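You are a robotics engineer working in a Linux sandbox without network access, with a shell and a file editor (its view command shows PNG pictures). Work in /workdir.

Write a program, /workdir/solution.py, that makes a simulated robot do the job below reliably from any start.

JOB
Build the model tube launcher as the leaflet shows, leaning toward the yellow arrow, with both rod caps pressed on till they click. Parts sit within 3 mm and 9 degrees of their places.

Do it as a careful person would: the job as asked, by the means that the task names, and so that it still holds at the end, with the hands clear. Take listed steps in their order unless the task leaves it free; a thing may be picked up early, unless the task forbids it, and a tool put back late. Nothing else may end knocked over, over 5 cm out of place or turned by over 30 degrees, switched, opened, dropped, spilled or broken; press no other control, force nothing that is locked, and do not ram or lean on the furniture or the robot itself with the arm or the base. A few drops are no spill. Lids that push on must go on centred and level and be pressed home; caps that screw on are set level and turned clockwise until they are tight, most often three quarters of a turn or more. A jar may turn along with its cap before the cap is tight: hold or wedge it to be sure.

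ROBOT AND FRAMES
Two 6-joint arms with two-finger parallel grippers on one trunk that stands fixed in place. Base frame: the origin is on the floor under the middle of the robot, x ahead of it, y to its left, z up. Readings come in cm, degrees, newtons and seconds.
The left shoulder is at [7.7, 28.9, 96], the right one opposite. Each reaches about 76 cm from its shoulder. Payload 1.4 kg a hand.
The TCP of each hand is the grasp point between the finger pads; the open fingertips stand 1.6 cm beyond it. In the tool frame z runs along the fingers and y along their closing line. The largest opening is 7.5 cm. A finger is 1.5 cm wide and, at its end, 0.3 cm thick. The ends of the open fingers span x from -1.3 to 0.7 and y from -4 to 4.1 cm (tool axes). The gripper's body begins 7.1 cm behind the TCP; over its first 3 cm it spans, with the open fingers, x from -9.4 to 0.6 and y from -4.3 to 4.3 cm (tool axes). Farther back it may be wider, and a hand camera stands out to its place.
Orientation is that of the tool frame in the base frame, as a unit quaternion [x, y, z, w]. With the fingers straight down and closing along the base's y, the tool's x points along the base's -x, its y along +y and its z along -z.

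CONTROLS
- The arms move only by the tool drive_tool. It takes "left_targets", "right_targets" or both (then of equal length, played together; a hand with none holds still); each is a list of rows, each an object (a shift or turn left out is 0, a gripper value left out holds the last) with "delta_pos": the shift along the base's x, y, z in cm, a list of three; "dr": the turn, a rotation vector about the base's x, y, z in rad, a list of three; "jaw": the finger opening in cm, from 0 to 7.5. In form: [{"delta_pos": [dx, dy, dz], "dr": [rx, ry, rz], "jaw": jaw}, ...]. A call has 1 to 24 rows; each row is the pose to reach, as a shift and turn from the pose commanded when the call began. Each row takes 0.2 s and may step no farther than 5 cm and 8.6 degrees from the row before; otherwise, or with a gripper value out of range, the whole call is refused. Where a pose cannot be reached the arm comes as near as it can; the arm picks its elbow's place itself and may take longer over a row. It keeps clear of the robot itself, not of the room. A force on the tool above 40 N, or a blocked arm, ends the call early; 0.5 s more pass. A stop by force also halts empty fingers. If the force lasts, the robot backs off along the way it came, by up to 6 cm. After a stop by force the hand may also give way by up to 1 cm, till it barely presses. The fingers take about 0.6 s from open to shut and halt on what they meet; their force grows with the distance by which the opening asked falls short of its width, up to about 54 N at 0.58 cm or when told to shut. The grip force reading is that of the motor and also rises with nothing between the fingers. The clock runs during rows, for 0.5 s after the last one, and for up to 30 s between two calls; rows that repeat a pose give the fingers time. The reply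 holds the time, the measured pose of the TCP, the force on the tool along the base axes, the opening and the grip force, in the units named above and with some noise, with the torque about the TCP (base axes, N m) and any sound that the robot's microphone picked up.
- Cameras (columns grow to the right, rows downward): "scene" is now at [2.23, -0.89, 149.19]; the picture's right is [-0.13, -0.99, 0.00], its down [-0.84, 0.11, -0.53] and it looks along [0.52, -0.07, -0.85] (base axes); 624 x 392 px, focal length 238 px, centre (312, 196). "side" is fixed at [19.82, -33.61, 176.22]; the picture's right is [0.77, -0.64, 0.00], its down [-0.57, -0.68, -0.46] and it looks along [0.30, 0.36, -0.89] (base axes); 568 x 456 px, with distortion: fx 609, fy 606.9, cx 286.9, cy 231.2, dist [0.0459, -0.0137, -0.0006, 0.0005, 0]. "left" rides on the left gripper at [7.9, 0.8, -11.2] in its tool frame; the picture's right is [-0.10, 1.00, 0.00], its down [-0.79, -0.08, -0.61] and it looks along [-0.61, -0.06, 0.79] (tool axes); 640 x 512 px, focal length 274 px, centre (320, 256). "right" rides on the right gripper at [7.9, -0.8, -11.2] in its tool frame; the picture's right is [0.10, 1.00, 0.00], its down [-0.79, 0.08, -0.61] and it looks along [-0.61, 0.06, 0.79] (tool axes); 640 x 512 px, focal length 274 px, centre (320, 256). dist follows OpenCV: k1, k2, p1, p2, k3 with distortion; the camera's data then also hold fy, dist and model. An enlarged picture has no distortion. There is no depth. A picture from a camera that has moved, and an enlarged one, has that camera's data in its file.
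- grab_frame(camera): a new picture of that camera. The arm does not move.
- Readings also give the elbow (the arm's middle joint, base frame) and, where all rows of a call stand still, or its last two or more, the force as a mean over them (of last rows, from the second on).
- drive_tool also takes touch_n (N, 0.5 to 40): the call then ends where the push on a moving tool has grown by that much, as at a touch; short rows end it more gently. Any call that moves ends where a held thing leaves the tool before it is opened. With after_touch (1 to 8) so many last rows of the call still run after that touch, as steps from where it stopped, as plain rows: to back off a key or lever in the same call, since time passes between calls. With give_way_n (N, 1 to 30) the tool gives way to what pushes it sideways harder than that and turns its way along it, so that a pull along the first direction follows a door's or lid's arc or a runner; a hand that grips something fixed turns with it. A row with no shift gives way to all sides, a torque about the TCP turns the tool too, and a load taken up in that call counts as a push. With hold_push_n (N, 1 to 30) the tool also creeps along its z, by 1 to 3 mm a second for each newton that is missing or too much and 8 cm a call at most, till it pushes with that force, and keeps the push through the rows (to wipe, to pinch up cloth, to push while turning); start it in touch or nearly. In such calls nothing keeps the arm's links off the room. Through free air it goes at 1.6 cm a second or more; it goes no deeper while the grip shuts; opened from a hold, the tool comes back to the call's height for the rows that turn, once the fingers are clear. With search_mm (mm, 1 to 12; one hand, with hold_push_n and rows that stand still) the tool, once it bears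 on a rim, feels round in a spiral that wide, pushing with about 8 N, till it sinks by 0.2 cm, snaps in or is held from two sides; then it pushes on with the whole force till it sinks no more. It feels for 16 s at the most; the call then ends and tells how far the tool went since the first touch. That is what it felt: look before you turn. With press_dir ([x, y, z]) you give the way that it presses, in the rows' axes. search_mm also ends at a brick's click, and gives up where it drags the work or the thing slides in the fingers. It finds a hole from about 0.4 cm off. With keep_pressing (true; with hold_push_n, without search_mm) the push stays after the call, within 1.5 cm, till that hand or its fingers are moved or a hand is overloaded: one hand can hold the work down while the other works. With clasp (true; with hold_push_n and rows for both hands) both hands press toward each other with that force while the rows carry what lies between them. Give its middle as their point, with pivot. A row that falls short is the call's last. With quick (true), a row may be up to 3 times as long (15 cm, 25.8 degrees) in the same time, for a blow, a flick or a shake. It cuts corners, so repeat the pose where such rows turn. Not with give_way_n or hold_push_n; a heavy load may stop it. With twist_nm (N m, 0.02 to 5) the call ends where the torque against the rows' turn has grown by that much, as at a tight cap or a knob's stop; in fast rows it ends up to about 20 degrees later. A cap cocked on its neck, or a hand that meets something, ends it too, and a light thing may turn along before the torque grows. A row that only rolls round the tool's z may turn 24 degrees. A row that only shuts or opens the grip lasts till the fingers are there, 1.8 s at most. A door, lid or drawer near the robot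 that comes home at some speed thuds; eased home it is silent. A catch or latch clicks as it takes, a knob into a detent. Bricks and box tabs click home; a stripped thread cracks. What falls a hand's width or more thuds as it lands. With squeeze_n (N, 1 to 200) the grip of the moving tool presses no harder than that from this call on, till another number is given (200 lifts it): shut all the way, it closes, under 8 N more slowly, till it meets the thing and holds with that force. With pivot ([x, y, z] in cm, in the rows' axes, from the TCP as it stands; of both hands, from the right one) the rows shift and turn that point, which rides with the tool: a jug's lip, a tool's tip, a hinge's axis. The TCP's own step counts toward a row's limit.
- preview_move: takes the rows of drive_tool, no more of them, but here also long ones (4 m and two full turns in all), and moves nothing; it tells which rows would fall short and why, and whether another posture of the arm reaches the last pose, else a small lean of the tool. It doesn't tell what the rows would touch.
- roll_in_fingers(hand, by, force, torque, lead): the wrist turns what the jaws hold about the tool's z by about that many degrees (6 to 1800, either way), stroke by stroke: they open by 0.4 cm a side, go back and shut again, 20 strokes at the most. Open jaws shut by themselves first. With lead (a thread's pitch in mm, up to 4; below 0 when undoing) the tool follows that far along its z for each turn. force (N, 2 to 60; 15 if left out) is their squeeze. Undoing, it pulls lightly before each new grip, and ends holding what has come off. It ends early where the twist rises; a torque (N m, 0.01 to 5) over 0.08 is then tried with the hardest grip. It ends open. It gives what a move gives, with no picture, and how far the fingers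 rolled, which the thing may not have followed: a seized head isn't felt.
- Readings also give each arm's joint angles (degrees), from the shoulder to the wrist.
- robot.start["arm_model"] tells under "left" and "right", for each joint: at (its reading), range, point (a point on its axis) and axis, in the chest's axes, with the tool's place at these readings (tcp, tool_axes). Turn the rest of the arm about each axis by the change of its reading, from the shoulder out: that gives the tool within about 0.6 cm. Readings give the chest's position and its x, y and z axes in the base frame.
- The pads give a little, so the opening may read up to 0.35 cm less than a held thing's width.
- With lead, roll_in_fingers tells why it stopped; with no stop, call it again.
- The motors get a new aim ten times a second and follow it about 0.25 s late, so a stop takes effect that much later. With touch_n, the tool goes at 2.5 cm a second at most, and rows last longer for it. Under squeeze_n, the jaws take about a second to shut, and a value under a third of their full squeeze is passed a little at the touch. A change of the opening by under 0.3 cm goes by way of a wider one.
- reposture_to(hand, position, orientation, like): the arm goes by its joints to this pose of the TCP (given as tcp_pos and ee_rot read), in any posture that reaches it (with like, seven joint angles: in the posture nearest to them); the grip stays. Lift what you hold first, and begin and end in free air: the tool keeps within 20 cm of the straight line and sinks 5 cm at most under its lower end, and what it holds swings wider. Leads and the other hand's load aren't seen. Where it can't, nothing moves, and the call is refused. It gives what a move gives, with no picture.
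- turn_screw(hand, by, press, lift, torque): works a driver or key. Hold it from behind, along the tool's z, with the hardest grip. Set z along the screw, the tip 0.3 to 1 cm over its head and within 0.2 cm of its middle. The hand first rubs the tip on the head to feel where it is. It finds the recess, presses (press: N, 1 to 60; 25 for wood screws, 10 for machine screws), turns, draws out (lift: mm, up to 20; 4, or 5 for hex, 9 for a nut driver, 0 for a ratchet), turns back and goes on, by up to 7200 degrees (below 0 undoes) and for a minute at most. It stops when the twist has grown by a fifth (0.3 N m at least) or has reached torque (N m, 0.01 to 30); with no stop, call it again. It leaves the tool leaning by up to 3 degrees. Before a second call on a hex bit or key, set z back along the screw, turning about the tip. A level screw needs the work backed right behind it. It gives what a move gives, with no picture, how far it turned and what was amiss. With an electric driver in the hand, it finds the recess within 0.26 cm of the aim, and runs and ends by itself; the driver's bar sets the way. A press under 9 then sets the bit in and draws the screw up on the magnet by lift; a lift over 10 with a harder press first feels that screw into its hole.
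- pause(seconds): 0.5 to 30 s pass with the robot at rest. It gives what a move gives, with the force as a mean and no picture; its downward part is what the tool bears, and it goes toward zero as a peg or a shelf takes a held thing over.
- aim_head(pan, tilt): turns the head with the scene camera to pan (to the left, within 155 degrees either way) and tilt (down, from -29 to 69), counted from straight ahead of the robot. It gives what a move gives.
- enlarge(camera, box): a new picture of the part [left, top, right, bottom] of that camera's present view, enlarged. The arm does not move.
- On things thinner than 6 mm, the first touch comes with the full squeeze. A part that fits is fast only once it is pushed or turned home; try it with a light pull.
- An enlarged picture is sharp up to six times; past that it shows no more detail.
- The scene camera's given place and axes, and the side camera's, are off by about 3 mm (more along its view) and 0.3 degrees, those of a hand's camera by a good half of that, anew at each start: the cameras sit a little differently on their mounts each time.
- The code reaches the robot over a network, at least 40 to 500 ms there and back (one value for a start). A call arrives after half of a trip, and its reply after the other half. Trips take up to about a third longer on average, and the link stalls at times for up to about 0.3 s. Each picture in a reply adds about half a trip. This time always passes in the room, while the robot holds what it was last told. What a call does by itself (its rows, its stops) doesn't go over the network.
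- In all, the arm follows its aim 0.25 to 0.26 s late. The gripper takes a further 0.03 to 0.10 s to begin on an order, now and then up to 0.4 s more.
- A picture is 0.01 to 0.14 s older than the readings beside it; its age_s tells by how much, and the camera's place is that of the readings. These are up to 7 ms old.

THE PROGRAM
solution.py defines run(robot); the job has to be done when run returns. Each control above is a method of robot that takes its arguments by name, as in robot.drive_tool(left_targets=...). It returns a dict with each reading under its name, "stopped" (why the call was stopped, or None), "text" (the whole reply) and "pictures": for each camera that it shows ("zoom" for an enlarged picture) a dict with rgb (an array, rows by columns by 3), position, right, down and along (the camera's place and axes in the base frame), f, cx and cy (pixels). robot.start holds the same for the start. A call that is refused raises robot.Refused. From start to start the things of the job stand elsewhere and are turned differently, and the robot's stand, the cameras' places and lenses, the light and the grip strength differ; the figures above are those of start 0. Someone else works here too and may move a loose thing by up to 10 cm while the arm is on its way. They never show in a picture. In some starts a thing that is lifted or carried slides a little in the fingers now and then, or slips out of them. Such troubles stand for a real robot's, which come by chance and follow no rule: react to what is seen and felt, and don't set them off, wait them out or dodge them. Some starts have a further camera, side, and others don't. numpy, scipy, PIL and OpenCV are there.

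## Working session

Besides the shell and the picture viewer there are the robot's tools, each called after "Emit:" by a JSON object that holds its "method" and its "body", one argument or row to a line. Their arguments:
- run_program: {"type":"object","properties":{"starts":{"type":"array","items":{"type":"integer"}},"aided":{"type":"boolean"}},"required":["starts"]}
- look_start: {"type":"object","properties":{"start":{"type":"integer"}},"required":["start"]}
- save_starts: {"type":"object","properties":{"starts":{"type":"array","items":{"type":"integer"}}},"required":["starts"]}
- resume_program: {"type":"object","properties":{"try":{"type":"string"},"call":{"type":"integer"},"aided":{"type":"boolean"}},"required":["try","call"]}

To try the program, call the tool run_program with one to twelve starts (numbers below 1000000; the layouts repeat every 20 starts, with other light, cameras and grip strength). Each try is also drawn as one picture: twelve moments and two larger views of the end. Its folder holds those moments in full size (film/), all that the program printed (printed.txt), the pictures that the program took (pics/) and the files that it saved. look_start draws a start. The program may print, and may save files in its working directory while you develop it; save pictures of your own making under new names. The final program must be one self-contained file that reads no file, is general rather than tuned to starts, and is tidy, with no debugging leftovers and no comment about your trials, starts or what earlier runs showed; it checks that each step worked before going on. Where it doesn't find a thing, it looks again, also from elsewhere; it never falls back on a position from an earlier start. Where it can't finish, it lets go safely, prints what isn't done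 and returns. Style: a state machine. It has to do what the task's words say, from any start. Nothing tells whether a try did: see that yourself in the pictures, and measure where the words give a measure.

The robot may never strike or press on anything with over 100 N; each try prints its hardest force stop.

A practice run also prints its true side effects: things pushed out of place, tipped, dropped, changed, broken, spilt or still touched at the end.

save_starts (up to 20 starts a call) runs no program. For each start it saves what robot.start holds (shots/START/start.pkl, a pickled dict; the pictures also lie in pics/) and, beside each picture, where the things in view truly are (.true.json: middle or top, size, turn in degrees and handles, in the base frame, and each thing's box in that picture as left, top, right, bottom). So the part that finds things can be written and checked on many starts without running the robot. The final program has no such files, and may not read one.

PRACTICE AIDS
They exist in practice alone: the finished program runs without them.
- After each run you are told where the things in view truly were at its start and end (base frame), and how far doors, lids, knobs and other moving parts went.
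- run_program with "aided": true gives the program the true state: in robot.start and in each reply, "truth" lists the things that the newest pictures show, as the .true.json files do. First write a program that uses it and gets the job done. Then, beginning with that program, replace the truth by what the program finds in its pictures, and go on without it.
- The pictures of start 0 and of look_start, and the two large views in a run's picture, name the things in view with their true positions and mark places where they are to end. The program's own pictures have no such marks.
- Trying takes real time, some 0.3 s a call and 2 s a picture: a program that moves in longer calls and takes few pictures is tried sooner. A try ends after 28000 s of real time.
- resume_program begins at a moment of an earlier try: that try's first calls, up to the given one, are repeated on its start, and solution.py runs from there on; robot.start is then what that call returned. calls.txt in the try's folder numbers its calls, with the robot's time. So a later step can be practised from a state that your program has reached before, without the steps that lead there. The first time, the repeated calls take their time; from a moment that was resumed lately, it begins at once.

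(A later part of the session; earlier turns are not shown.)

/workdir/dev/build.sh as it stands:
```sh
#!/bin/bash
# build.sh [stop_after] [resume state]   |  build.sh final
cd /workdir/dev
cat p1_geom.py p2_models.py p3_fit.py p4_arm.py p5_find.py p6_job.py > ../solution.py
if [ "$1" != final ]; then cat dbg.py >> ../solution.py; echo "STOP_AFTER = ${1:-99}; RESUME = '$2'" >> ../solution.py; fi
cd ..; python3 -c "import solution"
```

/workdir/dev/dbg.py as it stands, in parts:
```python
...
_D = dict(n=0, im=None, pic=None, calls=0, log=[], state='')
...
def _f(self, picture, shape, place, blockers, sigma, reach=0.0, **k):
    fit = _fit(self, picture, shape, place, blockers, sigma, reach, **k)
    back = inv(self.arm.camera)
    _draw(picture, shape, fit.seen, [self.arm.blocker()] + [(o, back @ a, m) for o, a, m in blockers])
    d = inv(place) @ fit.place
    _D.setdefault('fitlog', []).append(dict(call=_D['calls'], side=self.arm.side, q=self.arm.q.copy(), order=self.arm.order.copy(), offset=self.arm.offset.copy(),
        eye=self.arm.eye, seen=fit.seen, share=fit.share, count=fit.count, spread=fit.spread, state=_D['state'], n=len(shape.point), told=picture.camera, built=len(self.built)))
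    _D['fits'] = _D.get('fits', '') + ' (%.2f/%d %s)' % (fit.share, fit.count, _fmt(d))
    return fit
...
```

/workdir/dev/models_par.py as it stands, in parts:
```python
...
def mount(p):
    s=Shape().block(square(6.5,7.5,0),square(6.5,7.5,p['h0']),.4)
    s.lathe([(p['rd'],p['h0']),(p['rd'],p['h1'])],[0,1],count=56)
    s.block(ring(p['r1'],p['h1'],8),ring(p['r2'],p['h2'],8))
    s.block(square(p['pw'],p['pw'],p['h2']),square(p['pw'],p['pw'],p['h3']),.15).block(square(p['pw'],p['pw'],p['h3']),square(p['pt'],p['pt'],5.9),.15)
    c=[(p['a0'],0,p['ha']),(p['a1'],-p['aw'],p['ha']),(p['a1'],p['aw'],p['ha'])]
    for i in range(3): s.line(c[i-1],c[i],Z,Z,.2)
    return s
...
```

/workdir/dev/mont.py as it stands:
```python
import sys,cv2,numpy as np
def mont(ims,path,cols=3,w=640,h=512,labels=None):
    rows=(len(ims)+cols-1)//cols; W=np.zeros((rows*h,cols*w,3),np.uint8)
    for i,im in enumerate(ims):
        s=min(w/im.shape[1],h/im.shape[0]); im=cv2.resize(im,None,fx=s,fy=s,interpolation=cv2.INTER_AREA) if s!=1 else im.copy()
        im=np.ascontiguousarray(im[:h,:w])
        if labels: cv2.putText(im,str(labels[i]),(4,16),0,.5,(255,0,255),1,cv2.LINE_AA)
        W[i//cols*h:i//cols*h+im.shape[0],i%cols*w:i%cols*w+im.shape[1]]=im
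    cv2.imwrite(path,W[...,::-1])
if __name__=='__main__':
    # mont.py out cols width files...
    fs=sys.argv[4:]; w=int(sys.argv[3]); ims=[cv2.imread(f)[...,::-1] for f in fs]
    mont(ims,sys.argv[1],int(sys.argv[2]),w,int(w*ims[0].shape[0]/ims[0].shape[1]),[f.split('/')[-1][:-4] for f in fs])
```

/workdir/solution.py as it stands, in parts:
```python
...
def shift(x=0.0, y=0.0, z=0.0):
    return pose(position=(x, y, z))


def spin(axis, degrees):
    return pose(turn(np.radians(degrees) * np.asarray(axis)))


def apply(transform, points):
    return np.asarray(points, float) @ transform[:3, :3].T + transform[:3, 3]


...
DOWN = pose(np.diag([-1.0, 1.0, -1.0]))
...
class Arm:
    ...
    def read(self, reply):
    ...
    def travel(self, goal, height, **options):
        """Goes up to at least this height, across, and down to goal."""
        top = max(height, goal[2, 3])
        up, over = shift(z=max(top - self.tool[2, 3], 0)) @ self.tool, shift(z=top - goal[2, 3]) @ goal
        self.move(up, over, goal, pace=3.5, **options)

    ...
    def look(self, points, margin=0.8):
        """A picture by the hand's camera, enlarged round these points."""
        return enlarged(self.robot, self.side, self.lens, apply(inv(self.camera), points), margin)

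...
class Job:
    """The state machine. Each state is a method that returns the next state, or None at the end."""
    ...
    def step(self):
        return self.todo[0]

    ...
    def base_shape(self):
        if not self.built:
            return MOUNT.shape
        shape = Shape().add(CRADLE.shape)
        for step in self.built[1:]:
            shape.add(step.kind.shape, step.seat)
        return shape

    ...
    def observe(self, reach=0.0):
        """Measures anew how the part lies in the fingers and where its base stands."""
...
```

View /workdir/start0/pics/000_scene.png

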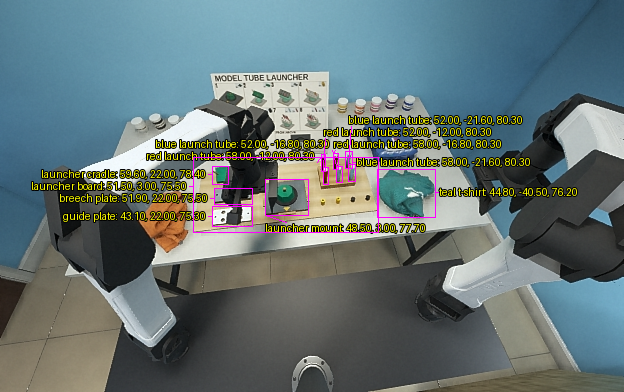

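View /workdir/pics/leaf.png

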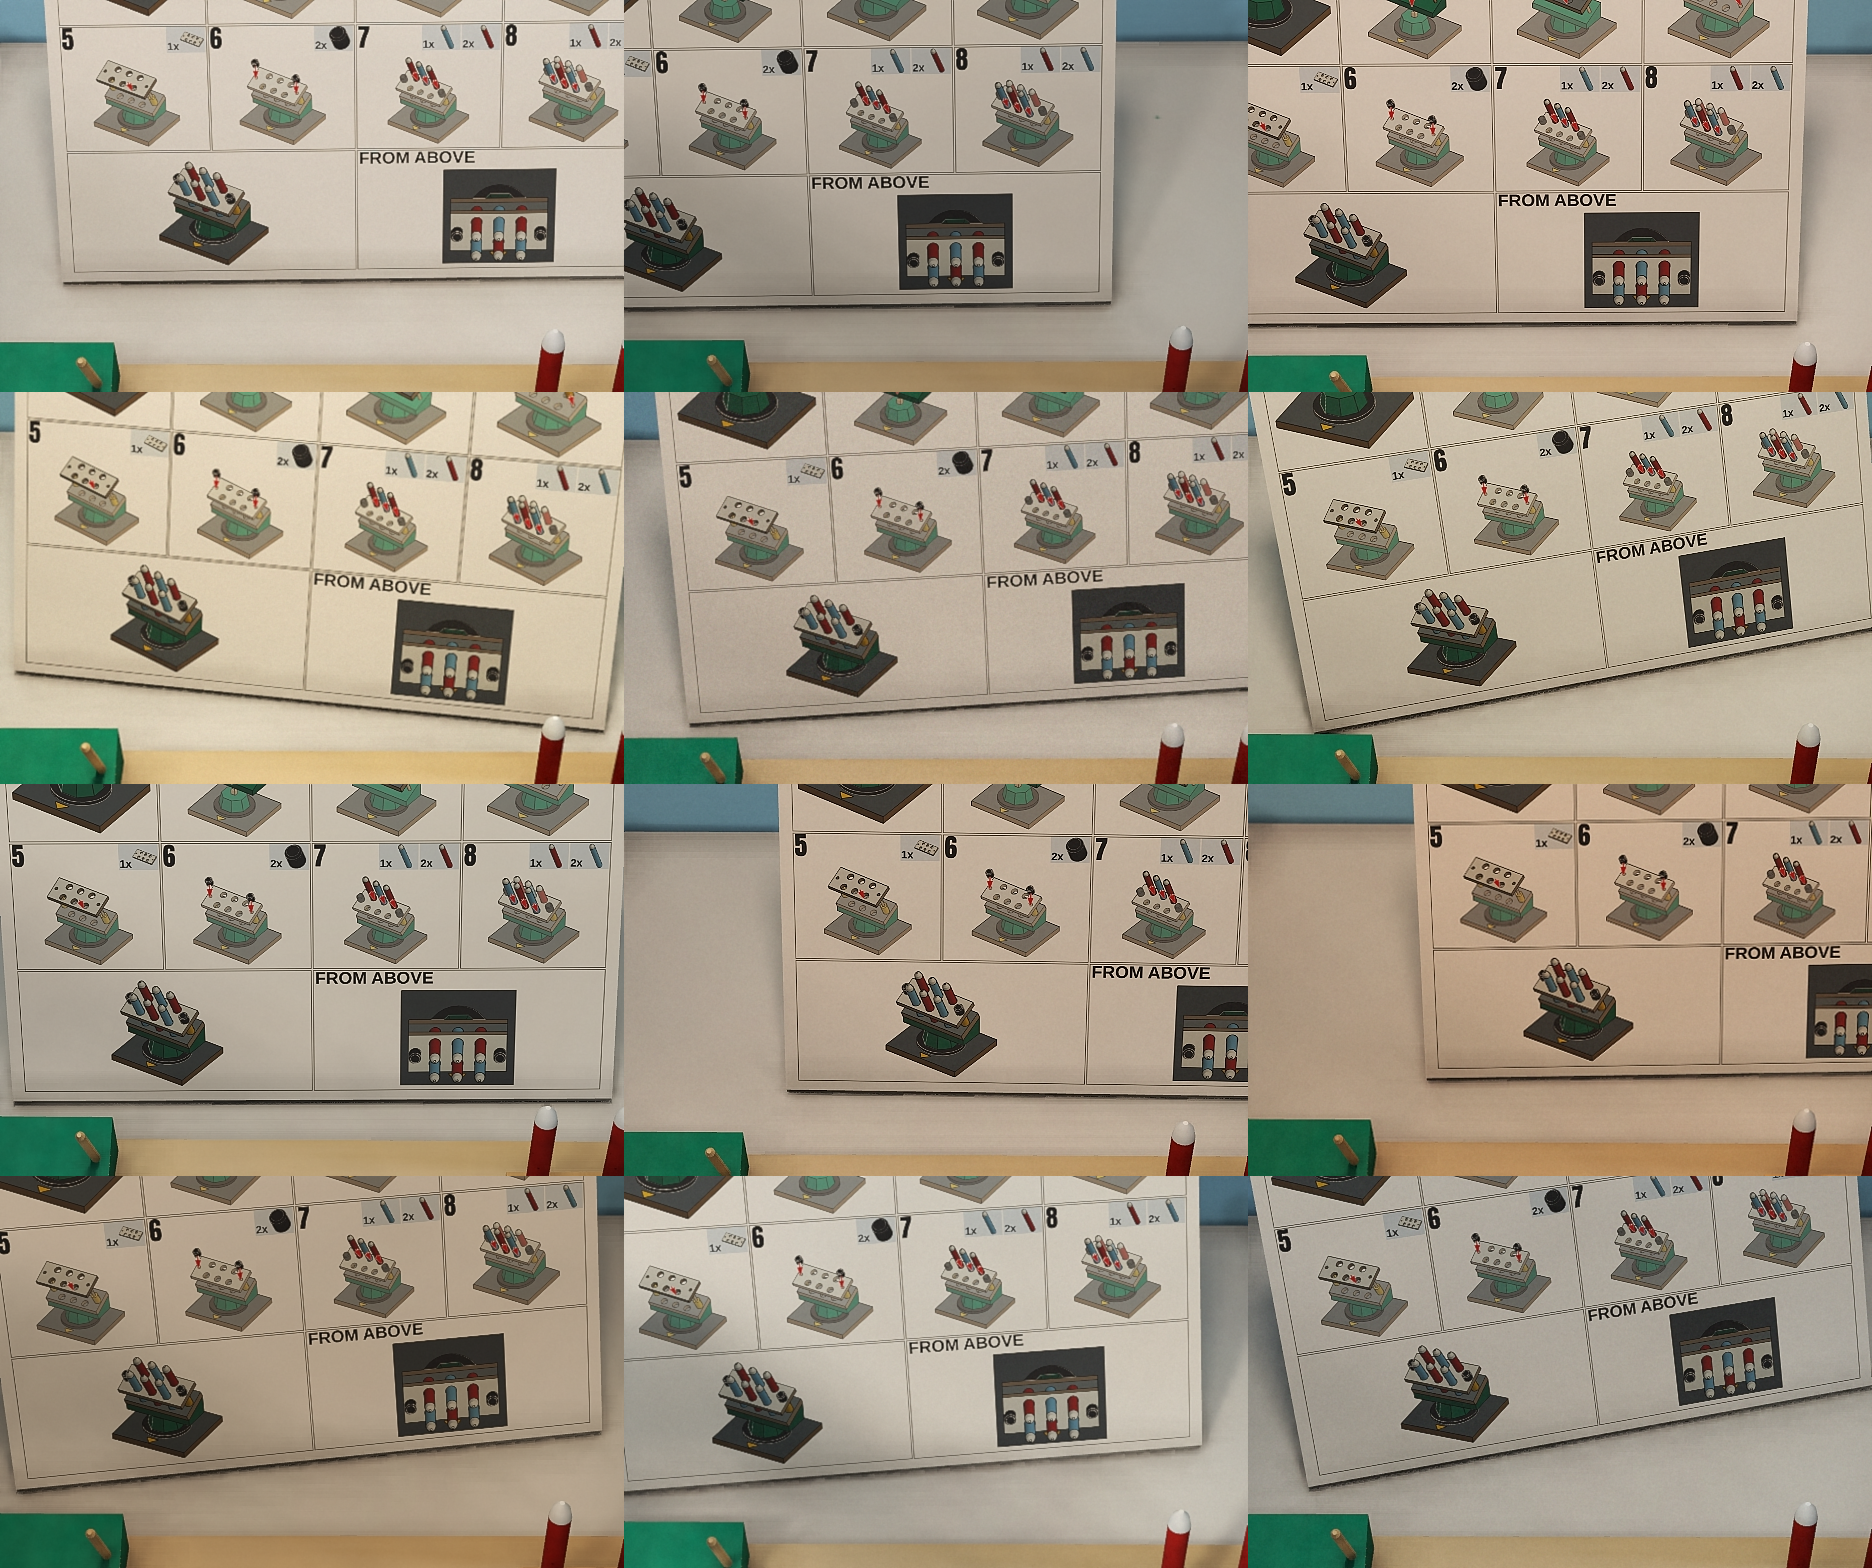

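```bash
cd /workdir/runs/014_start1; ls | head -100 | tr '\n' ' '; echo; sed -n '/choose rod cap/,$p' log.txt | cut -c1-170 | head -150
```

```text
calls.txt f019.jpg f021.jpg f029.jpg f031.jpg f038.jpg f040.jpg f042.jpg f045.jpg f048.jpg f050.jpg f055.jpg f059.jpg f064.jpg f066.jpg f068.jpg f070.jpg f072.jpg f074.jpg f077.jpg f082.jpg f084.jpg f089.jpg f091.jpg f095.jpg f097.jpg f099.jpg f101.jpg f103.jpg f105.jpg f107.jpg f109.jpg f112.jpg f115.jpg f117.jpg f124.jpg f126.jpg f131.jpg f133.jpg f135.jpg f137.jpg f139.jpg f141.jpg f143.jpg f145.jpg f147.jpg f150.jpg f155.jpg f157.jpg f163.jpg f165.jpg f172.jpg f178.jpg f181.jpg f183.jpg f185.jpg f187.jpg f190.jpg f195.jpg f197.jpg f204.jpg f206.jpg f208.jpg f210.jpg f212.jpg f214.jpg f216.jpg f218.jpg f220.jpg f224.jpg f227.jpg f229.jpg f237.jpg f239.jpg f244.jpg f247.jpg f249.jpg f251.jpg f253.jpg f255.jpg f257.jpg f261.jpg f263.jpg f265.jpg f270.jpg f272.jpg f274.jpg f276.jpg f278.jpg f280.jpg f282.jpg f285.jpg f289.jpg f296.jpg f301.jpg f308.jpg f310.jpg f312.jpg f314.jpg f316.jpg 
#190 choose rod cap 
#192 approach 
  #195 see -10.1 0.6 -35.2 r -0.4 0.1 -0.1  (0.86/83 4.6 -0.4 -2.8 r -0.3 0.2 0.0)
  #197 see -4.4 1.5 -9.2 r -0.3 0.1 0.2  (0.86/82 -0.9 -1.7 -0.9 r -0.3 0.2 0)
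#199 close 
#201 carry open 1.50
  #204 obs 2.0 -2.4 40.9 r -0.7 0.9 0.7  (0.94/64 1.5 0.1 -0.9 r 0.3 0.0 0.0) (0.73/509 0.5 3.9 1.8 r 1.1 -0.7 0.2)
#204 aim 
  #206 obs 0.5 2.9 26.1 r 0.4 0.0 0.2  (0.87/59 0.2 0 -0.1 r -0.1 0.0 0) (0.70/509 1.5 -2.8 -0.8 r -0.3 -0.1 -0.4)
  #208 obs -0.9 -0.7 15.1 r 0.0 -0.1 0  (0.91/61 0 0 0.0 r 0 0.0 0) (0.72/508 0.3 0.6 0.0 r 0.1 0.0 0.0)
#208 enter 
  #210 obs -2.0 -1.0 10.4 r 2.4 -0.6 2.8  (0.90/60 0.1 0 -0.1 r -0.2 0.0 0.0) (0.74/516 0 0.2 0.1 r -0.8 0.3 -3.7)
  #212 obs 1.1 0.2 3.7 r -0.7 0.6 1.1  (0.91/58 -0.4 0 0.2 r 0.2 0.2 0.0) (0.75/513 -0.5 0.9 0.1 r 0.7 -0.3 -0.1)
  #214 obs 1.2 0.6 1.4 r 1.4 -0.2 0  (0.89/57 -0.2 0 0.1 r 0.0 0.1 0) (0.79/539 1.0 -0.5 1.8 r -1.1 0.0 -0.3)
#214 press 
   force 4 [-1.8, 0.25, 3.13] [-0.83  2.29  1.16  2.48 -0.82 -0.20]
  #216 obs 0.9 0.1 1.3 r 2.0 0.1 0.1  (0.90/46 -0.1 0 0.0 r 0 0 0) (0.78/533 -0.9 -0.3 -2.7 r -0.5 -0.1 -0.3)
   force 8 [-2.73, 1.59, 7.71] [-1.30  3.87  2.30  3.75 -1.59 -0.17]
  #218 obs 0.9 0.2 1.0 r 3.6 0.3 -0.1  (0.90/46 -0.1 0 0.1 r 0.0 0 0) (0.79/541 -0.2 -1.0 -0.9 r -1.4 0 -0.3)
  #219 TEXT heard: snap
   force 12 [-3.54, 2.47, 11.93] [-1.80  5.17  3.01  5.24 -1.99 -0.09]
  #220 obs 1.1 0.2 0.2 r 5.1 0.2 -0.3  (0.86/44 0 0 0 r -0.1 0.1 0.0) (0.78/537 -0.5 0 -0.7 r -1.2 0.2 -0.3)
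#221 release 
#223 check 
CHECK rod cap 0.8936170212765957 [ 0.11 -0.02  0.04] [ 0.40  0.57 -0.00]
#224 choose rod cap 
#224 approach 
  #227 see -12.7 2.4 -36.1 r 0.2 -0.4 0.6  (0.89/85 4.3 -3.0 -3.4 r -0.4 0.3 0.0)
  #229 see -4.1 -0.3 -9.9 r 0.3 -0.3 0.1  (0.89/85 0.1 0.3 -0.6 r 0 0.1 0)
#232 close 
#234 carry open 1.46
  #237 obs -1.4 -1.2 42.0 r 0.4 0.6 0.4  (0.94/61 0.4 0 -1.2 r -0.1 0.1 0) (0.63/445 1.1 -0.5 -1.2 r -0.4 0.1 -0.2)
#237 aim 
  #239 obs -1.1 1.5 23.3 r 0.1 0.5 0.4  (0.92/60 0.2 0 -0.1 r 0.1 -0.1 0.0) (0.65/505 2.0 -2.2 -1.4 r -0.1 -0.1 -0.2)
  #244 obs 0.2 -1.4 15.7 r -0.6 0 -0.1  (0.95/62 0 0 0 r -0.1 0.0 0.0) (0.69/532 -0.2 1.8 1.0 r 0.2 -0.2 0.1)
  #247 obs 0.2 -0.7 15.7 r -0.3 0 -0.3  (0.91/59 -0.1 0 0.0 r 0.1 0.0 0.0) (0.68/520 -0.8 0.5 -0.1 r 0.0 0.1 0.1)
#247 enter 
  #249 obs 1.0 0.8 7.9 r 0.1 -0.4 -0.2  (0.91/59 0 0 0 r -0.1 0 0) (0.68/514 0.8 -1.3 -1.4 r -0.1 0.0 -0.1)
  #251 obs 1.3 0 2.3 r 0.4 0.1 0.3  (0.89/58 -0.6 0 0.3 r -0.1 0.2 0.0) (0.73/549 0.3 -0.1 -0.1 r 0 0 -0.6)
  #253 obs 1.9 0.1 1.0 r -0.2 -0.5 -1.1  (0.92/60 -0.1 0 0.0 r 0.2 0.1 0.0) (0.69/501 -1.4 2.3 0.4 r 0.1 0 1.2)
#253 press 
   force 4 [-0.98, -0.53, 3.53] [-0.28  1.76  1.23  1.92 -0.88  0.12]
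  #255 obs 1.6 -0.2 0.9 r -2.3 0 -0.6  (0.89/48 0.2 -0.1 -0.1 r -0.2 -0.2 0.0) (0.70/509 1.1 -2.1 -0.5 r 1.5 -0.2 0.1)
   force 8 [-2.19, -0.18, 7.51] [-0.45  3.01  2.13  3.26 -1.85  0.16]
  #257 obs 1.3 -0.9 0.5 r -8.2 0.7 0  (0.89/49 -0.1 0.1 0 r 0.1 0.2 0.0) (0.68/488 -0.8 1.2 1.1 r 5.2 0.1 1.5)
#258 release 
#260 check 
CHECK rod cap 0.49382716049382713 [-0.18 -0.35 -0.24] [-3.30 -0.16  0.00]
#261 choose red tube 
#261 approach 
  #263 see -28.4 1.5 -51.3 r 0.5 -0.5 0.8  (0.85/123 3.2 -1.5 -1.9 r -0.1 -0.3 0)
  #265 see -4.1 -0.4 -8.3 r 0.2 0.3 0.2  (0.94/136 0.6 0.2 -0.2 r 0.0 -0.4 0)
#266 close 
#268 carry open 1.16
  #270 obs 5.7 1.5 110.4 r 2.3 3.5 -1.9  (0.60/84 6.2 0.8 -4.2 r 0.1 4.9 0) (0.59/226 -5.1 -5.6 3.4 r -2.7 1.8 1.6)
#270 aim 
  #272 obs 1.7 0.2 57.7 r 1.2 2.9 0.1  (0.79/109 1.5 0.1 -1.4 r -0.1 2.8 0.0) (0.68/399 -0.2 -1.5 -1.2 r -1.1 0.0 -0.6)
  #274 obs 0.4 -1.1 49.7 r 0.0 2.0 0  (0.77/105 -0.2 0 -0.7 r -0.1 2.1 0.0) (0.64/415 -1.2 1.7 -0.5 r 0.1 0.3 0.2)
#274 enter 
  #276 obs 0.3 -0.7 43.8 r 1.0 -2.1 2.3  (0.91/106 1.0 -0.1 -0.1 r -0.2 0.3 0.0) (0.60/418 -0.8 0.8 -0.1 r -0.2 1.8 -2.5)
  #278 obs 3.2 1.0 43.6 r 0.9 -2.2 0.2  (0.82/95 0.5 -0.1 -0.1 r -0.1 -0.4 0.0) (0.59/406 2.1 -2.8 0.3 r -0.8 0.7 -0.9)
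  #280 obs 3.6 1.2 42.8 r 0.9 0.5 0.4  (0.85/102 0.8 0 0.3 r 0.0 -1.1 0.0) (0.58/400 -1.6 2.8 -0.2 r 0.7 -2.8 -0.6)
  #282 obs -8.7 3.8 43.2 r 1.4 -1.6 -0.8  (0.87/104 0.2 -0.1 0.1 r -0.1 -0.4 0.0) (0.58/455 0.5 0.1 1.6 r 0.6 0 0.0)
#283 aim 
  #285 obs -5.2 -0.1 55.9 r -0.1 1.7 0.2  (0.76/105 -2.1 0.1 -0.2 r 0.2 1.6 0.0) (0.61/412 1.3 -0.4 0.5 r 0.0 0.0 0)
  #289 obs -0.6 2.7 50.9 r 0.1 1.2 0.6  (0.81/112 -0.2 -0.1 -0.3 r -0.1 1.1 0.0) (0.61/397 0.5 -2.4 -0.9 r -0.2 0.1 -0.3)
  #296 obs 1.5 -1.1 49.8 r 0.1 0.4 -0.5  (0.78/109 -0.3 -0.1 0 r -0.1 0.7 0.0) (0.65/410 -0.7 1.4 -0.2 r 0.1 0.1 0.3)
  #301 obs 0.8 -0.9 48.6 r -0.1 0.9 -0.1  (0.79/110 0.3 0 -0.2 r -0.1 0.9 0.0) (0.61/397 -0.3 0.5 -0.1 r 0.0 0 0.1)
  #308 obs 0.5 -0.3 49.5 r 0.0 -0.4 -0.1  (0.83/116 0 0 0.1 r 0 -0.4 0) (0.61/394 -0.6 0.5 0.4 r 0 0 0.0)
#308 enter 
  #310 obs -1.3 -0.9 43.0 r -0.1 -1.0 -0.1  (0.89/102 0.4 0 0.1 r 0.0 -0.6 0) (0.60/424 1.0 -2.0 -1.5 r -0.1 0.3 -0.1)
  #312 obs 0.7 -0.1 43.0 r 1.1 -2.9 0.8  (0.87/101 0.3 0 -0.1 r 0.0 0.3 0.0) (0.56/397 -2.4 -0.4 0.1 r -0.4 2.7 -1.2)
  #314 obs 4.2 1.1 43.1 r 0.7 -0.3 0.4  (0.86/101 0.1 0 0.4 r 0.1 -1.9 0) (0.61/409 2.8 0.3 0.2 r 0.3 -2.5 -0.9)
  #316 obs 2.6 -0.8 43.4 r 1.1 -2.3 -2.6  (0.90/106 0.7 0 0.1 r 0 -0.3 0) (0.62/436 -2.9 2.0 -0.4 r -0.1 -0.2 0.7)
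  #318 obs -4.8 3.2 43.2 r 0.3 -1.1 -0.7  (0.89/104 0.2 -0.1 0.1 r -0.1 -0.2 0) (0.58/436 -0.1 0.6 0.6 r 0 0 -0.1)
#319 aim 
  #321 obs -5.6 1.6 55.7 r -0.2 1.6 0.9  (0.77/106 -2.0 0 -0.1 r 0.1 1.2 0.0) (0.60/404 2.0 -0.6 2.2 r 0.5 -0.2 -0.4)
  #326 obs 0 1.0 52.2 r 0.3 0.5 -0.1  (0.76/105 -0.1 0 -0.1 r 0 0.5 0.0) (0.63/392 0.7 -1.8 -1.0 r -0.2 0.0 -0.1)
#326 enter 
  #328 obs 0.8 0.1 42.6 r 0.6 -2.7 0.9  (0.84/98 0.7 0 -0.1 r 0.0 -0.1 0) (0.58/406 -3.7 -1.9 -1.0 r -0.4 2.5 -1.0)
  #330 obs 2.9 0.7 43.0 r -0.2 -1.2 -0.5  (0.88/102 0.2 0 0.0 r -0.1 0 0) (0.59/398 1.1 1.3 -0.5 r 0.2 0.3 0.3)
  #332 obs 2.3 0.7 42.8 r 0.8 1.1 -0.6  (0.87/102 0.1 0 -0.1 r 0.0 0.2 0.0) (0.60/414 2.7 0.4 1.6 r 0.1 -2.4 -0.1)
  #334 obs 2.9 0.7 43.6 r 0.7 -3.2 -1.4  (0.85/100 0.5 0 0.0 r 0 -0.4 0.0) (0.60/412 -2.3 1.6 -1.3 r -0.1 1.1 0.5)
  #336 obs -2.5 -0.4 42.9 r 0.9 0.3 -2.0  (0.84/99 0.3 0.1 -0.1 r 0.1 0.4 0) (0.58/434 0.7 0.9 1.1 r 0.3 -1.5 0.6)
#337 aim 
  #339 obs -0.1 1.3 57.3 r 0 -0.3 0.2  (0.80/111 -0.2 0 0 r 0 -0.4 0.0) (0.61/376 0.4 -0.5 1.1 r 0.1 -0.2 -0.2)
  #343 obs -2.3 2.0 51.8 r 0.2 0.7 0.2  (0.86/119 -1.3 -0.1 0.1 r 0 0.8 0.0) (0.60/396 1.0 -1.8 -0.4 r -0.1 0 -0.1)
  #348 obs -0.7 0.2 50.3 r 0.0 -0.6 0.0  (0.81/112 0 0 0.0 r 0.1 -0.4 0) (0.61/401 0.5 0.5 -0.6 r 0.2 0.1 0.0)
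#348 enter 
  #350 obs 1.6 1.1 43.2 r 0.1 -0.4 0.0  (0.86/100 0.8 0 0 r -0.1 -0.2 0) (0.61/421 0.1 -1.0 -0.8 r -0.2 0.1 -0.1)
  #352 obs 3.5 1.3 42.6 r 1.4 -2.6 -0.8  (0.85/98 0.3 0 -0.1 r 0 0.2 0.0) (0.59/408 -2.6 0.8 -0.3 r -0.6 2.0 0.0)
  #354 obs 0 0.7 43.1 r 0.7 0.1 -1.2  (0.86/101 0 0 0.1 r 0.0 -0.3 0) (0.59/417 0.2 2.0 -0.2 r 0.5 -1.8 0.5)
  #356 obs 0.9 1.2 43.8 r 1.5 -4.4 0.1  (0.84/97 0.4 -0.1 0.3 r 0 -1.4 0) (0.61/429 1.5 -2.1 1.2 r -0.7 2.2 -1.0)
#357 aim 
  #359 obs 1.2 -0.3 53.9 r -1.8 4.1 -1.2  (0.76/106 -1.9 0 -0.1 r 0.0 1.6 0.0) (0.63/372 -0.6 1.1 1.3 r 0.8 -2.5 2.0)
  #366 obs 1.2 0.7 50.5 r 0.1 0.3 -0.1  (0.77/107 0.5 0.1 -0.2 r 0.0 0.4 0.0) (0.63/394 -0.1 0 -0.1 r 0.1 0.1 0.1)
  #369 obs 1.0 -0.3 50.5 r -0.3 0.3 0.1  (0.79/110 0.1 0 -0.1 r -0.1 0.4 0.0) (0.67/426 -0.3 0.6 -0.2 r 0.1 0.0 0.1)
#369 enter 
  #371 obs 0.4 2.7 43.2 r 0.5 -0.9 0  (0.88/100 0.5 0 0.1 r 0 -0.6 0.0) (0.60/417 1.3 -2.3 -2.1 r -0.1 0.2 -0.3)
  #373 obs 2.3 2.6 42.7 r 1.0 -3.4 -0.5  (0.88/101 0.4 0 0.0 r 0 -0.3 0) (0.63/434 -1.9 0.8 0.2 r 0 1.9 0.1)
  #375 obs 0.3 0.7 42.5 r 1.9 0.2 0  (0.88/103 0.5 0.1 0.0 r 0.1 -0.4 0) (0.66/476 2.7 -0.7 1.5 r 0.4 -2.0 -1.0)
  #377 obs 4.8 2.1 43.0 r 3.1 -3.8 -0.4  (0.86/98 0.2 0 0.0 r 0.1 -0.2 0.0) (0.48/321 -0.2 -0.6 -0.6 r -1.3 2.4 -0.9)
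Traceback (most recent call last):
  File "solution.py", line 1161, in _run
    job.run()
    ~~~~~~~^^
  File "solution.py", line 784, in run
    state = state()
  File "solution.py", line 1134, in outer
    return inner(self)
  File "solution.py", line 1015, in enter
    raise Trouble('does not go in')
<run_path>.Trouble: does not go in

left offset [ 1.92 -1.98  1.90 -1.73  3.84 -1.52] eye [  7.92   0.86 -11.30] fr [ 0.09 -0.25 -0.44  0.22  0.12  0.17  0.35  1.72  0.92  1.06  0.90  0.63]
right offset [ 0.21  0.87 -1.92  2.33  0.82 -0.02] eye [  8.04  -0.72 -11.48] fr [-0.03 -0.49  0.02 -0.10  0.18  0.09  0.39  1.72  1.14  1.15  0.99  0.64]
```

```bash
cd /workdir; python3 dev/mont.py pics/m0.png 2 900 runs/014_start1/pics/308_zoom.png runs/014_start1/f308.jpg runs/014_start1/pics/310_zoom.png runs/014_start1/f310.jpg; ls runs/014_start1/film | head -30; cat dev/geo3.py
```

```text
00_0s.png
01_34s.png
02_73s.png
03_99s.png
04_129s.png
05_161s.png
06_216s.png
07_272s.png
08_343s.png
09_424s.png
10_557s.png
11_663s.png
from models_par import *
import pickle
from mont import mont
from scipy.spatial import cKDTree
np.set_printoptions(precision=2,suppress=True,linewidth=150)
P=pickle.load(open('../runs/005_start0/photos.pkl','rb'))
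Zs=[Picture(z) for r in P for z in r['zoom']]
E=pickle.load(open('../runs/009_start3/exp.pkl','rb'))
pics=[Zs[14],Zs[15],Picture(P[9]['pic']),Picture(E[10]['pic']),Picture(E[11]['pic']),Picture(E[8]['pic'])]
def FNr(p):
    t=Shape().lathe([(p['R'],0),(p['R'],p['h1']),(p['r2'],p['h2']),(p['r3'],10.4)],[3]).circle(0,0,p['h1'],p['R'],(1,0),(1,0))
    s=Shape().block(square(p['w'],p['l'],0),square(p['w'],p['l'],2.2),.4)
    for x in(-3,3):
        for y in(-4.8,0,4.8): s.add(t,shift(x,y,.3)).circle(x,y,2.2,p['rh'])
    return s
def joint(FN,p,pics,seen,fixed=(),reaches=(8,6,4,3,2,2,2)):
    names=list(p); sh=FN(p)
    for reach in reaches:
        A=[];b=[];W=[]
        for j,pic in enumerate(pics):
            pts,px,n=pic.edges(sh,seen[j]); o,c=pic.edge_offsets(px,n,reach)
            pull=np.column_stack([n,-(n*pts[:,:2]).sum(1)/pts[:,2]])*pic.f/pts[:,2:]; pl=pull@seen[j][:3,:3]
            J=np.zeros((len(pts),len(names)+6*len(pics))); J[:,len(names)+6*j:][:,:6]=np.hstack([np.cross(apply(inv(seen[j]),pts),pl),pl])
            for a,nm in enumerate(names):
                q=dict(p); q[nm]+=1e-4; p2=pic.edges(FN(q),seen[j])[0]; d,ix=cKDTree(p2).query(pts)
                J[:,a]=np.where(d<1e-3,((p2[ix]-pts)*pull).sum(1)/1e-4,0)
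            A.append(J);b.append(o);W.append(np.minimum(c/.08,1))
        A=np.vstack(A);b=np.concatenate(b);W=np.concatenate(W); x=np.zeros(A.shape[1])
        reg=np.diag([30 if nm not in fixed else 1e8 for nm in names]+[100,100,100,1,1,1]*len(pics))
        for wd in np.array([1,.6,.4,.3])*reach:
            w=W/(1+((b-A@x)/wd)**2)**2; x=np.linalg.solve(A.T@(A*w[:,None])+reg,A.T@(w*b))
        for a,nm in enumerate(names): p[nm]+=x[a]
        for j in range(len(pics)): s=x[len(names)+6*j:][:6]; seen[j]=seen[j]@pose(turn(s[:3]),s[3:])
        sh=FN(p)
    print({n:round(float(v),3) for n,v in p.items()},'inl',np.mean(abs(b-A@x)<.9)); return sh
if __name__=='__main__':
    p=dict(R=.7,h1=8.9,r2=.52,h2=9.7,r3=.16,w=4.6,l=6.6,rh=.78)
    W=shift(55,-16.8,74.8); sh=FNr(p)
    fits=[search(pic,sh,inv(pic.camera)@W,2.5) for pic in pics]; print([(round(f.share,2),f.count) for f in fits])
    seen=[f.seen for f in fits]; seen[1]=seen[0]
    sh=joint(FNr,p,pics,seen,reaches=(12,10,8,6,4,3,2,2))
    mont([draw(pic,[(sh,s,())]) for pic,s in zip(pics,seen)][:5],'../pics/m0.png',3,520,416)[ WARN:0@0.022] global loadsave.cpp:275 findDecoder imread_('runs/014_start1/pics/308_zoom.png'): can't open/read file: check file path/integrity
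Traceback (most recent call last):
  File "/workdir/dev/mont.py", line 12, in <module>
    fs=sys.argv[4:]; w=int(sys.argv[3]); ims=[cv2.imread(f)[...,::-1] for f in fs]
                                              ~~~~~~~~~~~~~^^^^^^^^^^
TypeError: 'NoneType' object is not subscriptable
```

View /workdir/pics/m0.png

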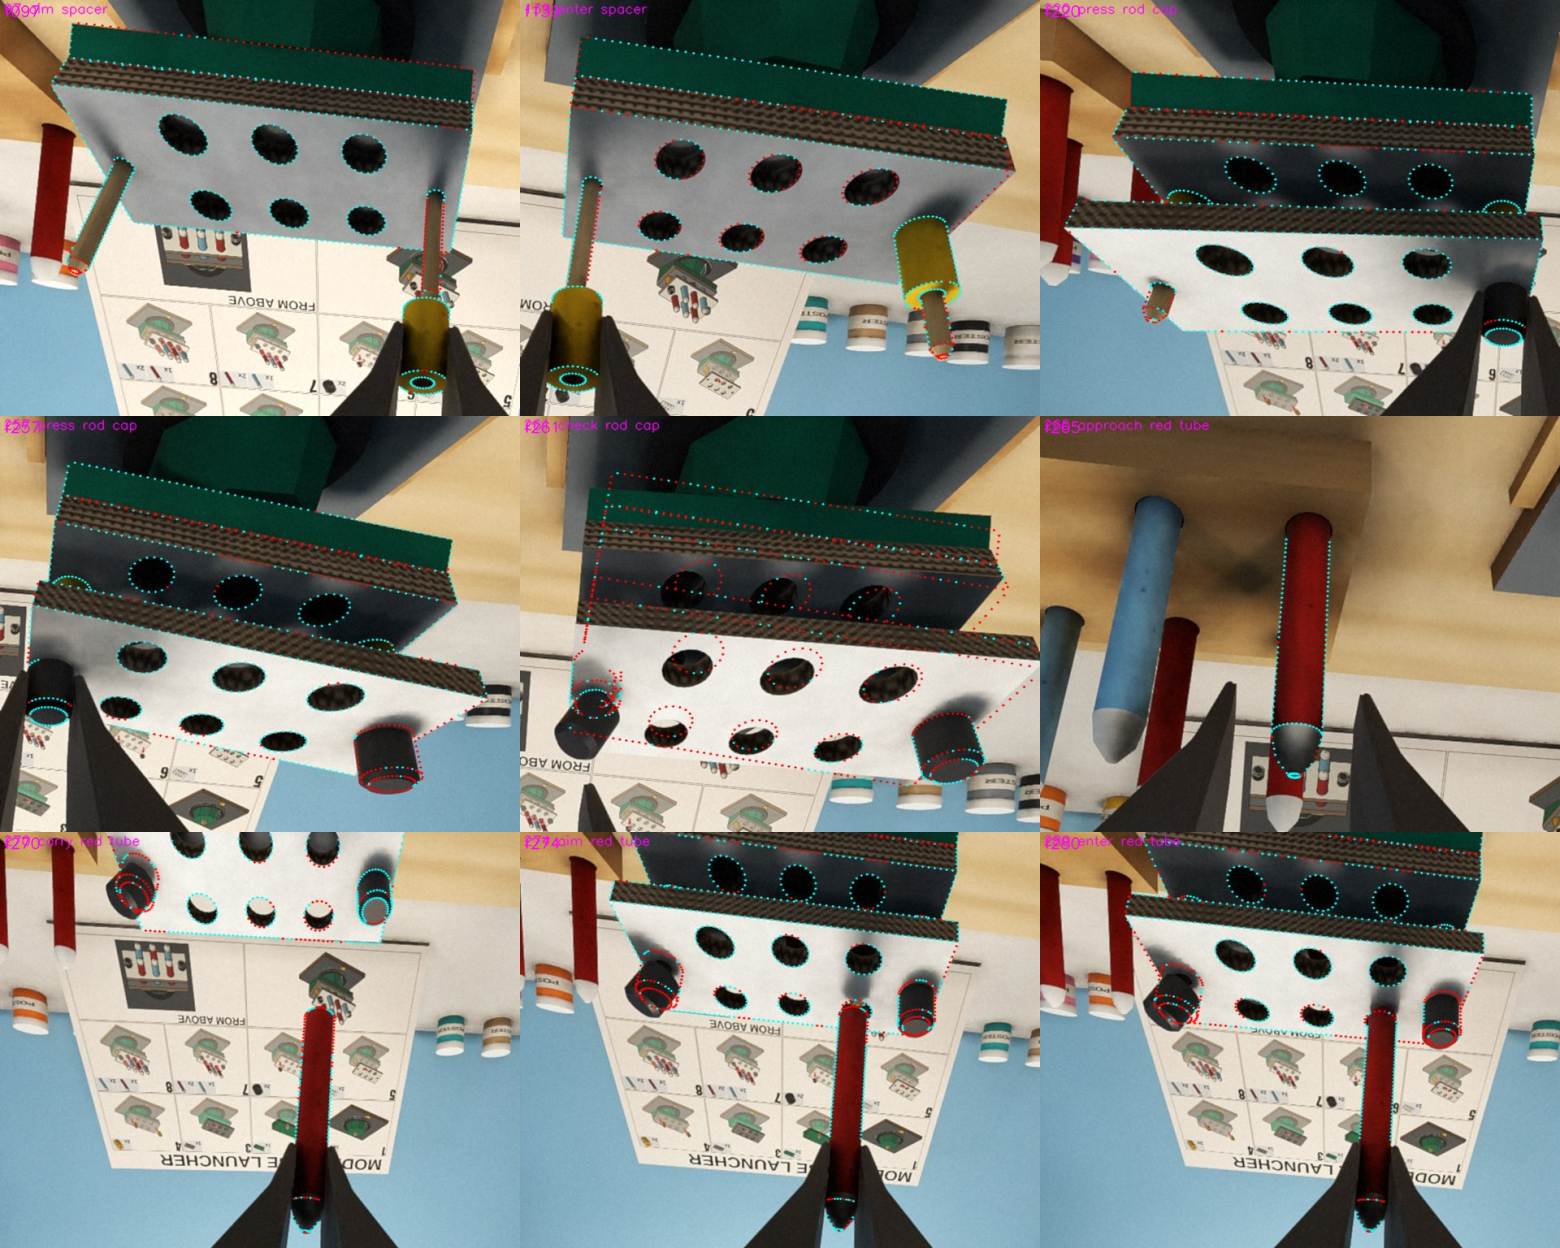

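```bash
cd /workdir; ls runs/014_start1/pics | tail -30 | tr '\n' ' '; ls runs/014_start1/pics | wc -l; for d in runs/003_start* runs/011_start* runs/010*; do echo $d $(stat -c '%y' $d/calls.txt | cut -c12-19) $(ls -l --time-style=full-iso $d/pics | awk 'NR>1{print substr($7,1,8)}' | sort | sed -n '1p;$p' | tr '\n' ' '); done; tail -5 runs/014_start1/calls.txt | cut -c1-200; cat dev/mont.py
```

```text
379_zoom.json 379_zoom.png 382_zoom.json 382_zoom.png 386_zoom.json 386_zoom.png 392_zoom.json 392_zoom.png 394_zoom.json 394_zoom.png 396_zoom.json 396_zoom.png 398_zoom.json 398_zoom.png 400_zoom.json 400_zoom.png 403_zoom.json 403_zoom.png 410_zoom.json 410_zoom.png 413_zoom.json 413_zoom.png 416_zoom.json 416_zoom.png 418_zoom.json 418_zoom.png 420_zoom.json 420_zoom.png 422_zoom.json 422_zoom.png 262
runs/003_start1 00:00:00 00:00:00 00:00:00
runs/003_start10 00:00:00 00:00:00 00:00:00
runs/003_start11 00:00:00 00:00:00 00:00:00
runs/003_start12 00:00:00 00:00:00 00:00:00
runs/003_start2 00:00:00 00:00:00 00:00:00
runs/003_start3 00:00:00 00:00:00 00:00:00
runs/003_start4 00:00:00 00:00:00 00:00:00
runs/003_start5 00:00:00 00:00:00 00:00:00
runs/003_start6 00:00:00 00:00:00 00:00:00
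runs/003_start7 00:00:00 00:00:00 00:00:00
runs/003_start8 00:00:00 00:00:00 00:00:00
runs/003_start9 00:00:00 00:00:00 00:00:00
runs/011_start0 00:00:00 00:00:00 00:00:00
runs/011_start3 00:00:00 00:00:00 00:00:00
runs/011_start5 00:00:00 00:00:00 00:00:00
runs/011_start8 00:00:00 00:00:00 00:00:00
runs/010_start0 00:00:00 00:00:00 00:00:00
runs/010_start1 00:00:00 00:00:00 00:00:00
runs/010_start2 00:00:00 00:00:00 00:00:00
373 656.0 s enlarge
374 659.1 s drive_tool
375 659.5 s enlarge
376 662.3 s drive_tool
377 662.6 s enlarge
import sys,cv2,numpy as np
def mont(ims,path,cols=3,w=640,h=512,labels=None):
    rows=(len(ims)+cols-1)//cols; W=np.zeros((rows*h,cols*w,3),np.uint8)
    for i,im in enumerate(ims):
        s=min(w/im.shape[1],h/im.shape[0]); im=cv2.resize(im,None,fx=s,fy=s,interpolation=cv2.INTER_AREA) if s!=1 else im.copy()
        im=np.ascontiguousarray(im[:h,:w])
        if labels: cv2.putText(im,str(labels[i]),(4,16),0,.5,(255,0,255),1,cv2.LINE_AA)
        W[i//cols*h:i//cols*h+im.shape[0],i%cols*w:i%cols*w+im.shape[1]]=im
    cv2.imwrite(path,W[...,::-1])
if __name__=='__main__':
    # mont.py out cols width files...
    fs=sys.argv[4:]; w=int(sys.argv[3]); ims=[cv2.imread(f)[...,::-1] for f in fs]
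    mont(ims,sys.argv[1],int(sys.argv[2]),w,int(w*ims[0].shape[0]/ims[0].shape[1]),[f.split('/')[-1][:-4] for f in fs])
```

```bash
cd /workdir; cat > dev/raw.py <<'E'
import sys,glob,json,cv2,numpy as np
def raws(run):
    calls=[int(l.split()[0]) for l in open(run+'/calls.txt') if l.split()[-1]=='enlarge']
    fs=sorted(glob.glob(run+'/pics/*_zoom.png'))
    return dict(zip(calls[::-1],fs[::-1]))
def load(f):
    j=json.load(open(f[:-4]+'.json')); j['rgb']=cv2.imread(f)[...,::-1].copy(); return j
E
cd dev; python3 -c "
from raw import *
from mont import mont
R=raws('../runs/014_start1'); print(len(R)); print(json.load(open(R[270][:-4]+'.json')))
ims=[]
for c,(u,v) in ((270,(385,230)),(272,(400,215)),(308,(410,215)),(310,(420,225)),(282,(420,225)),(285,(420,225))):
    im=load(R[c])['rgb']; ims.append(cv2.resize(im[v-70:v+70,u-70:u+70],None,fx=4,fy=4,interpolation=cv2.INTER_CUBIC))
mont(ims,'../pics/m0.png',3,560,560)
"
```

```text
126
{'position': [26.3, 4.68, 100.53], 'right': [-0.0775, 0.9969, 0.0145], 'down': [-0.0817, -0.0209, 0.9964], 'along': [0.9936, 0.0761, 0.0831], 'f': 483.0, 'cx': 383.9, 'cy': 451.3, 'age_s': 0.076}
```

View /workdir/pics/m0.png

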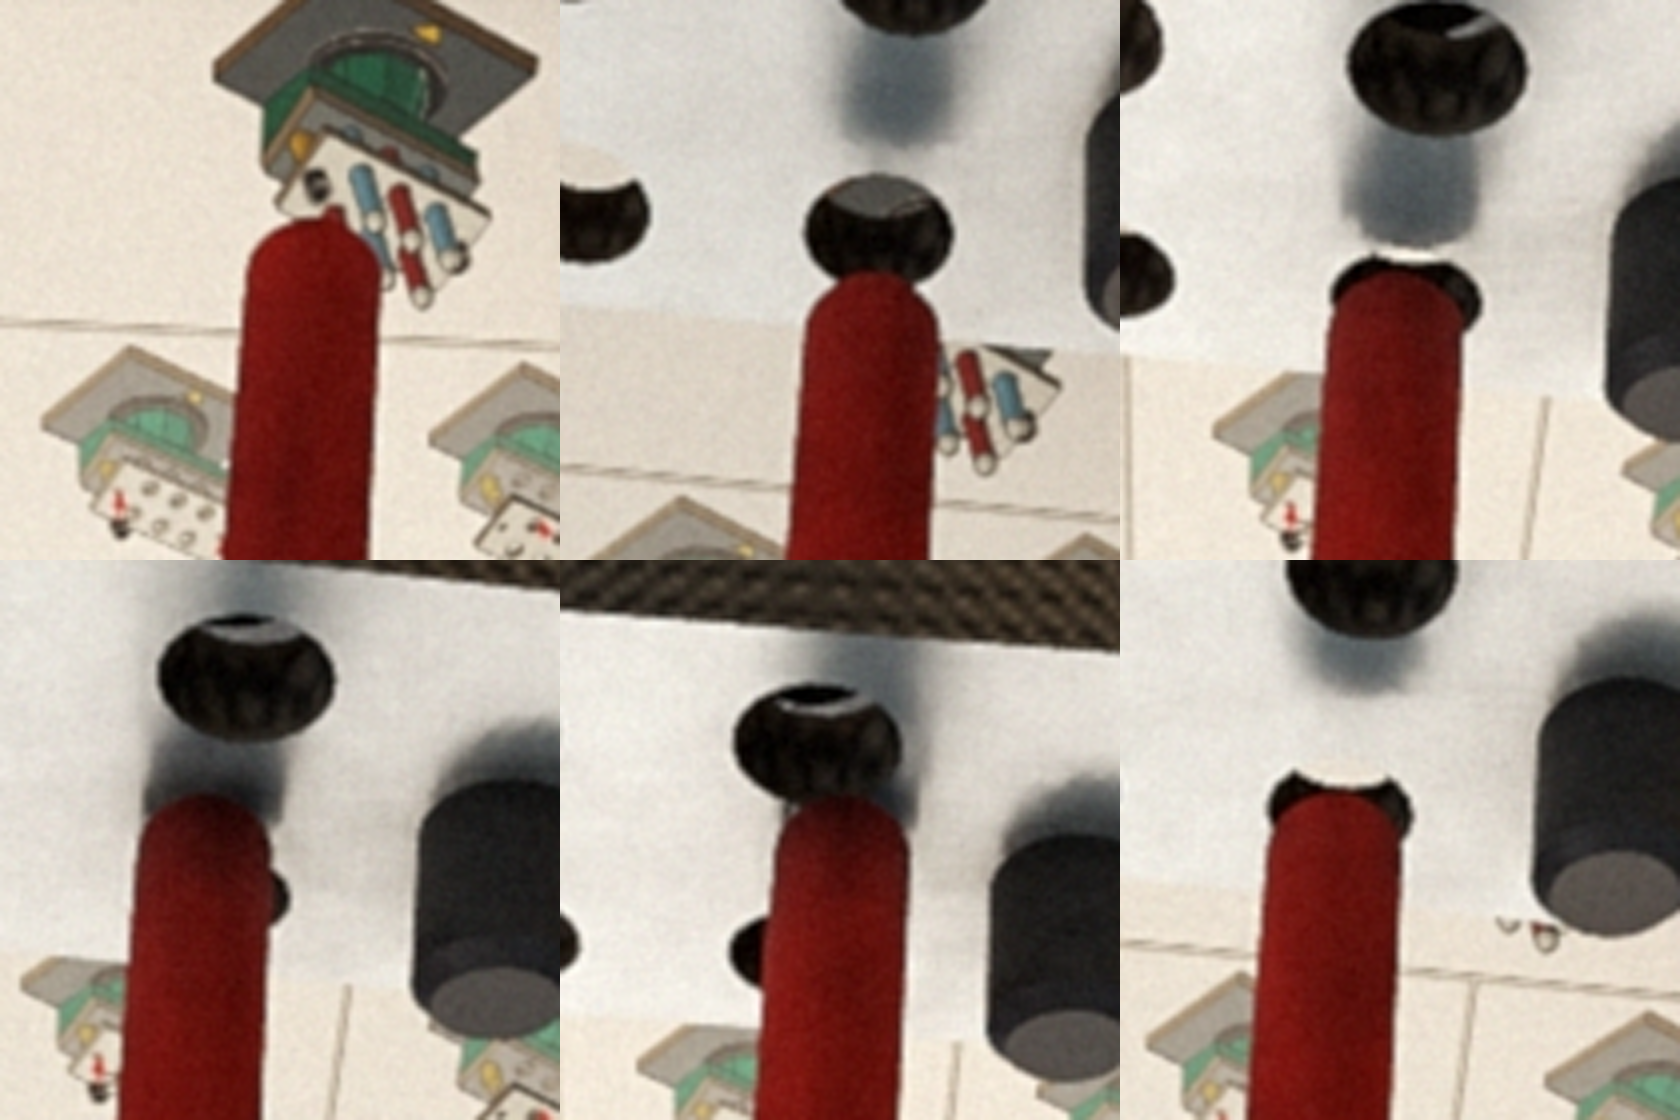

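```bash
cd /workdir/dev; python3 - <<'E'
s=open('dbg.py').read()
s=s.replace("told=picture.camera, built=len(self.built)))","told=picture.camera, built=len(self.built), expected=back @ place, opening=self.arm.opening, truth=_D.get('truth')))")
open('dbg.py','w').write(s)
E
cat > x1.py <<'E'

def _side(self):
    left = self.arms[0]
    for dy, dx, yaw in ((15, -3, -90), (14, -12, -60)):
        left.travel(shift(*self.mount[:3, 3]) @ shift(dx, dy, 21) @ spin(Z, yaw) @ spin(Y, -35) @ DOWN, 100, jaw=7.5)
        part = self.arm.tool @ self.held
        left.look(np.vstack([apply(part, self.step.kind.shape.point), apply(self.base, self.base_shape().point)]), 1.5)
        left.look(apply(part, self.step.kind.shape.point), 1.5)
        left.look(apply(part, [(0, 0, 0)]), 2.5)
        print(_D['calls'], [t for t in _D['truth'] if 'red' in str(t) or 'guide' in str(t)])
    self.observe()
    self.robot.grab_frame(camera='left')
Job.enter = _side
E
./build.sh 99 /workdir/runs/014_start1/state07.pkl; cat x1.py >> ../solution.py
```

```text
(no output)
```

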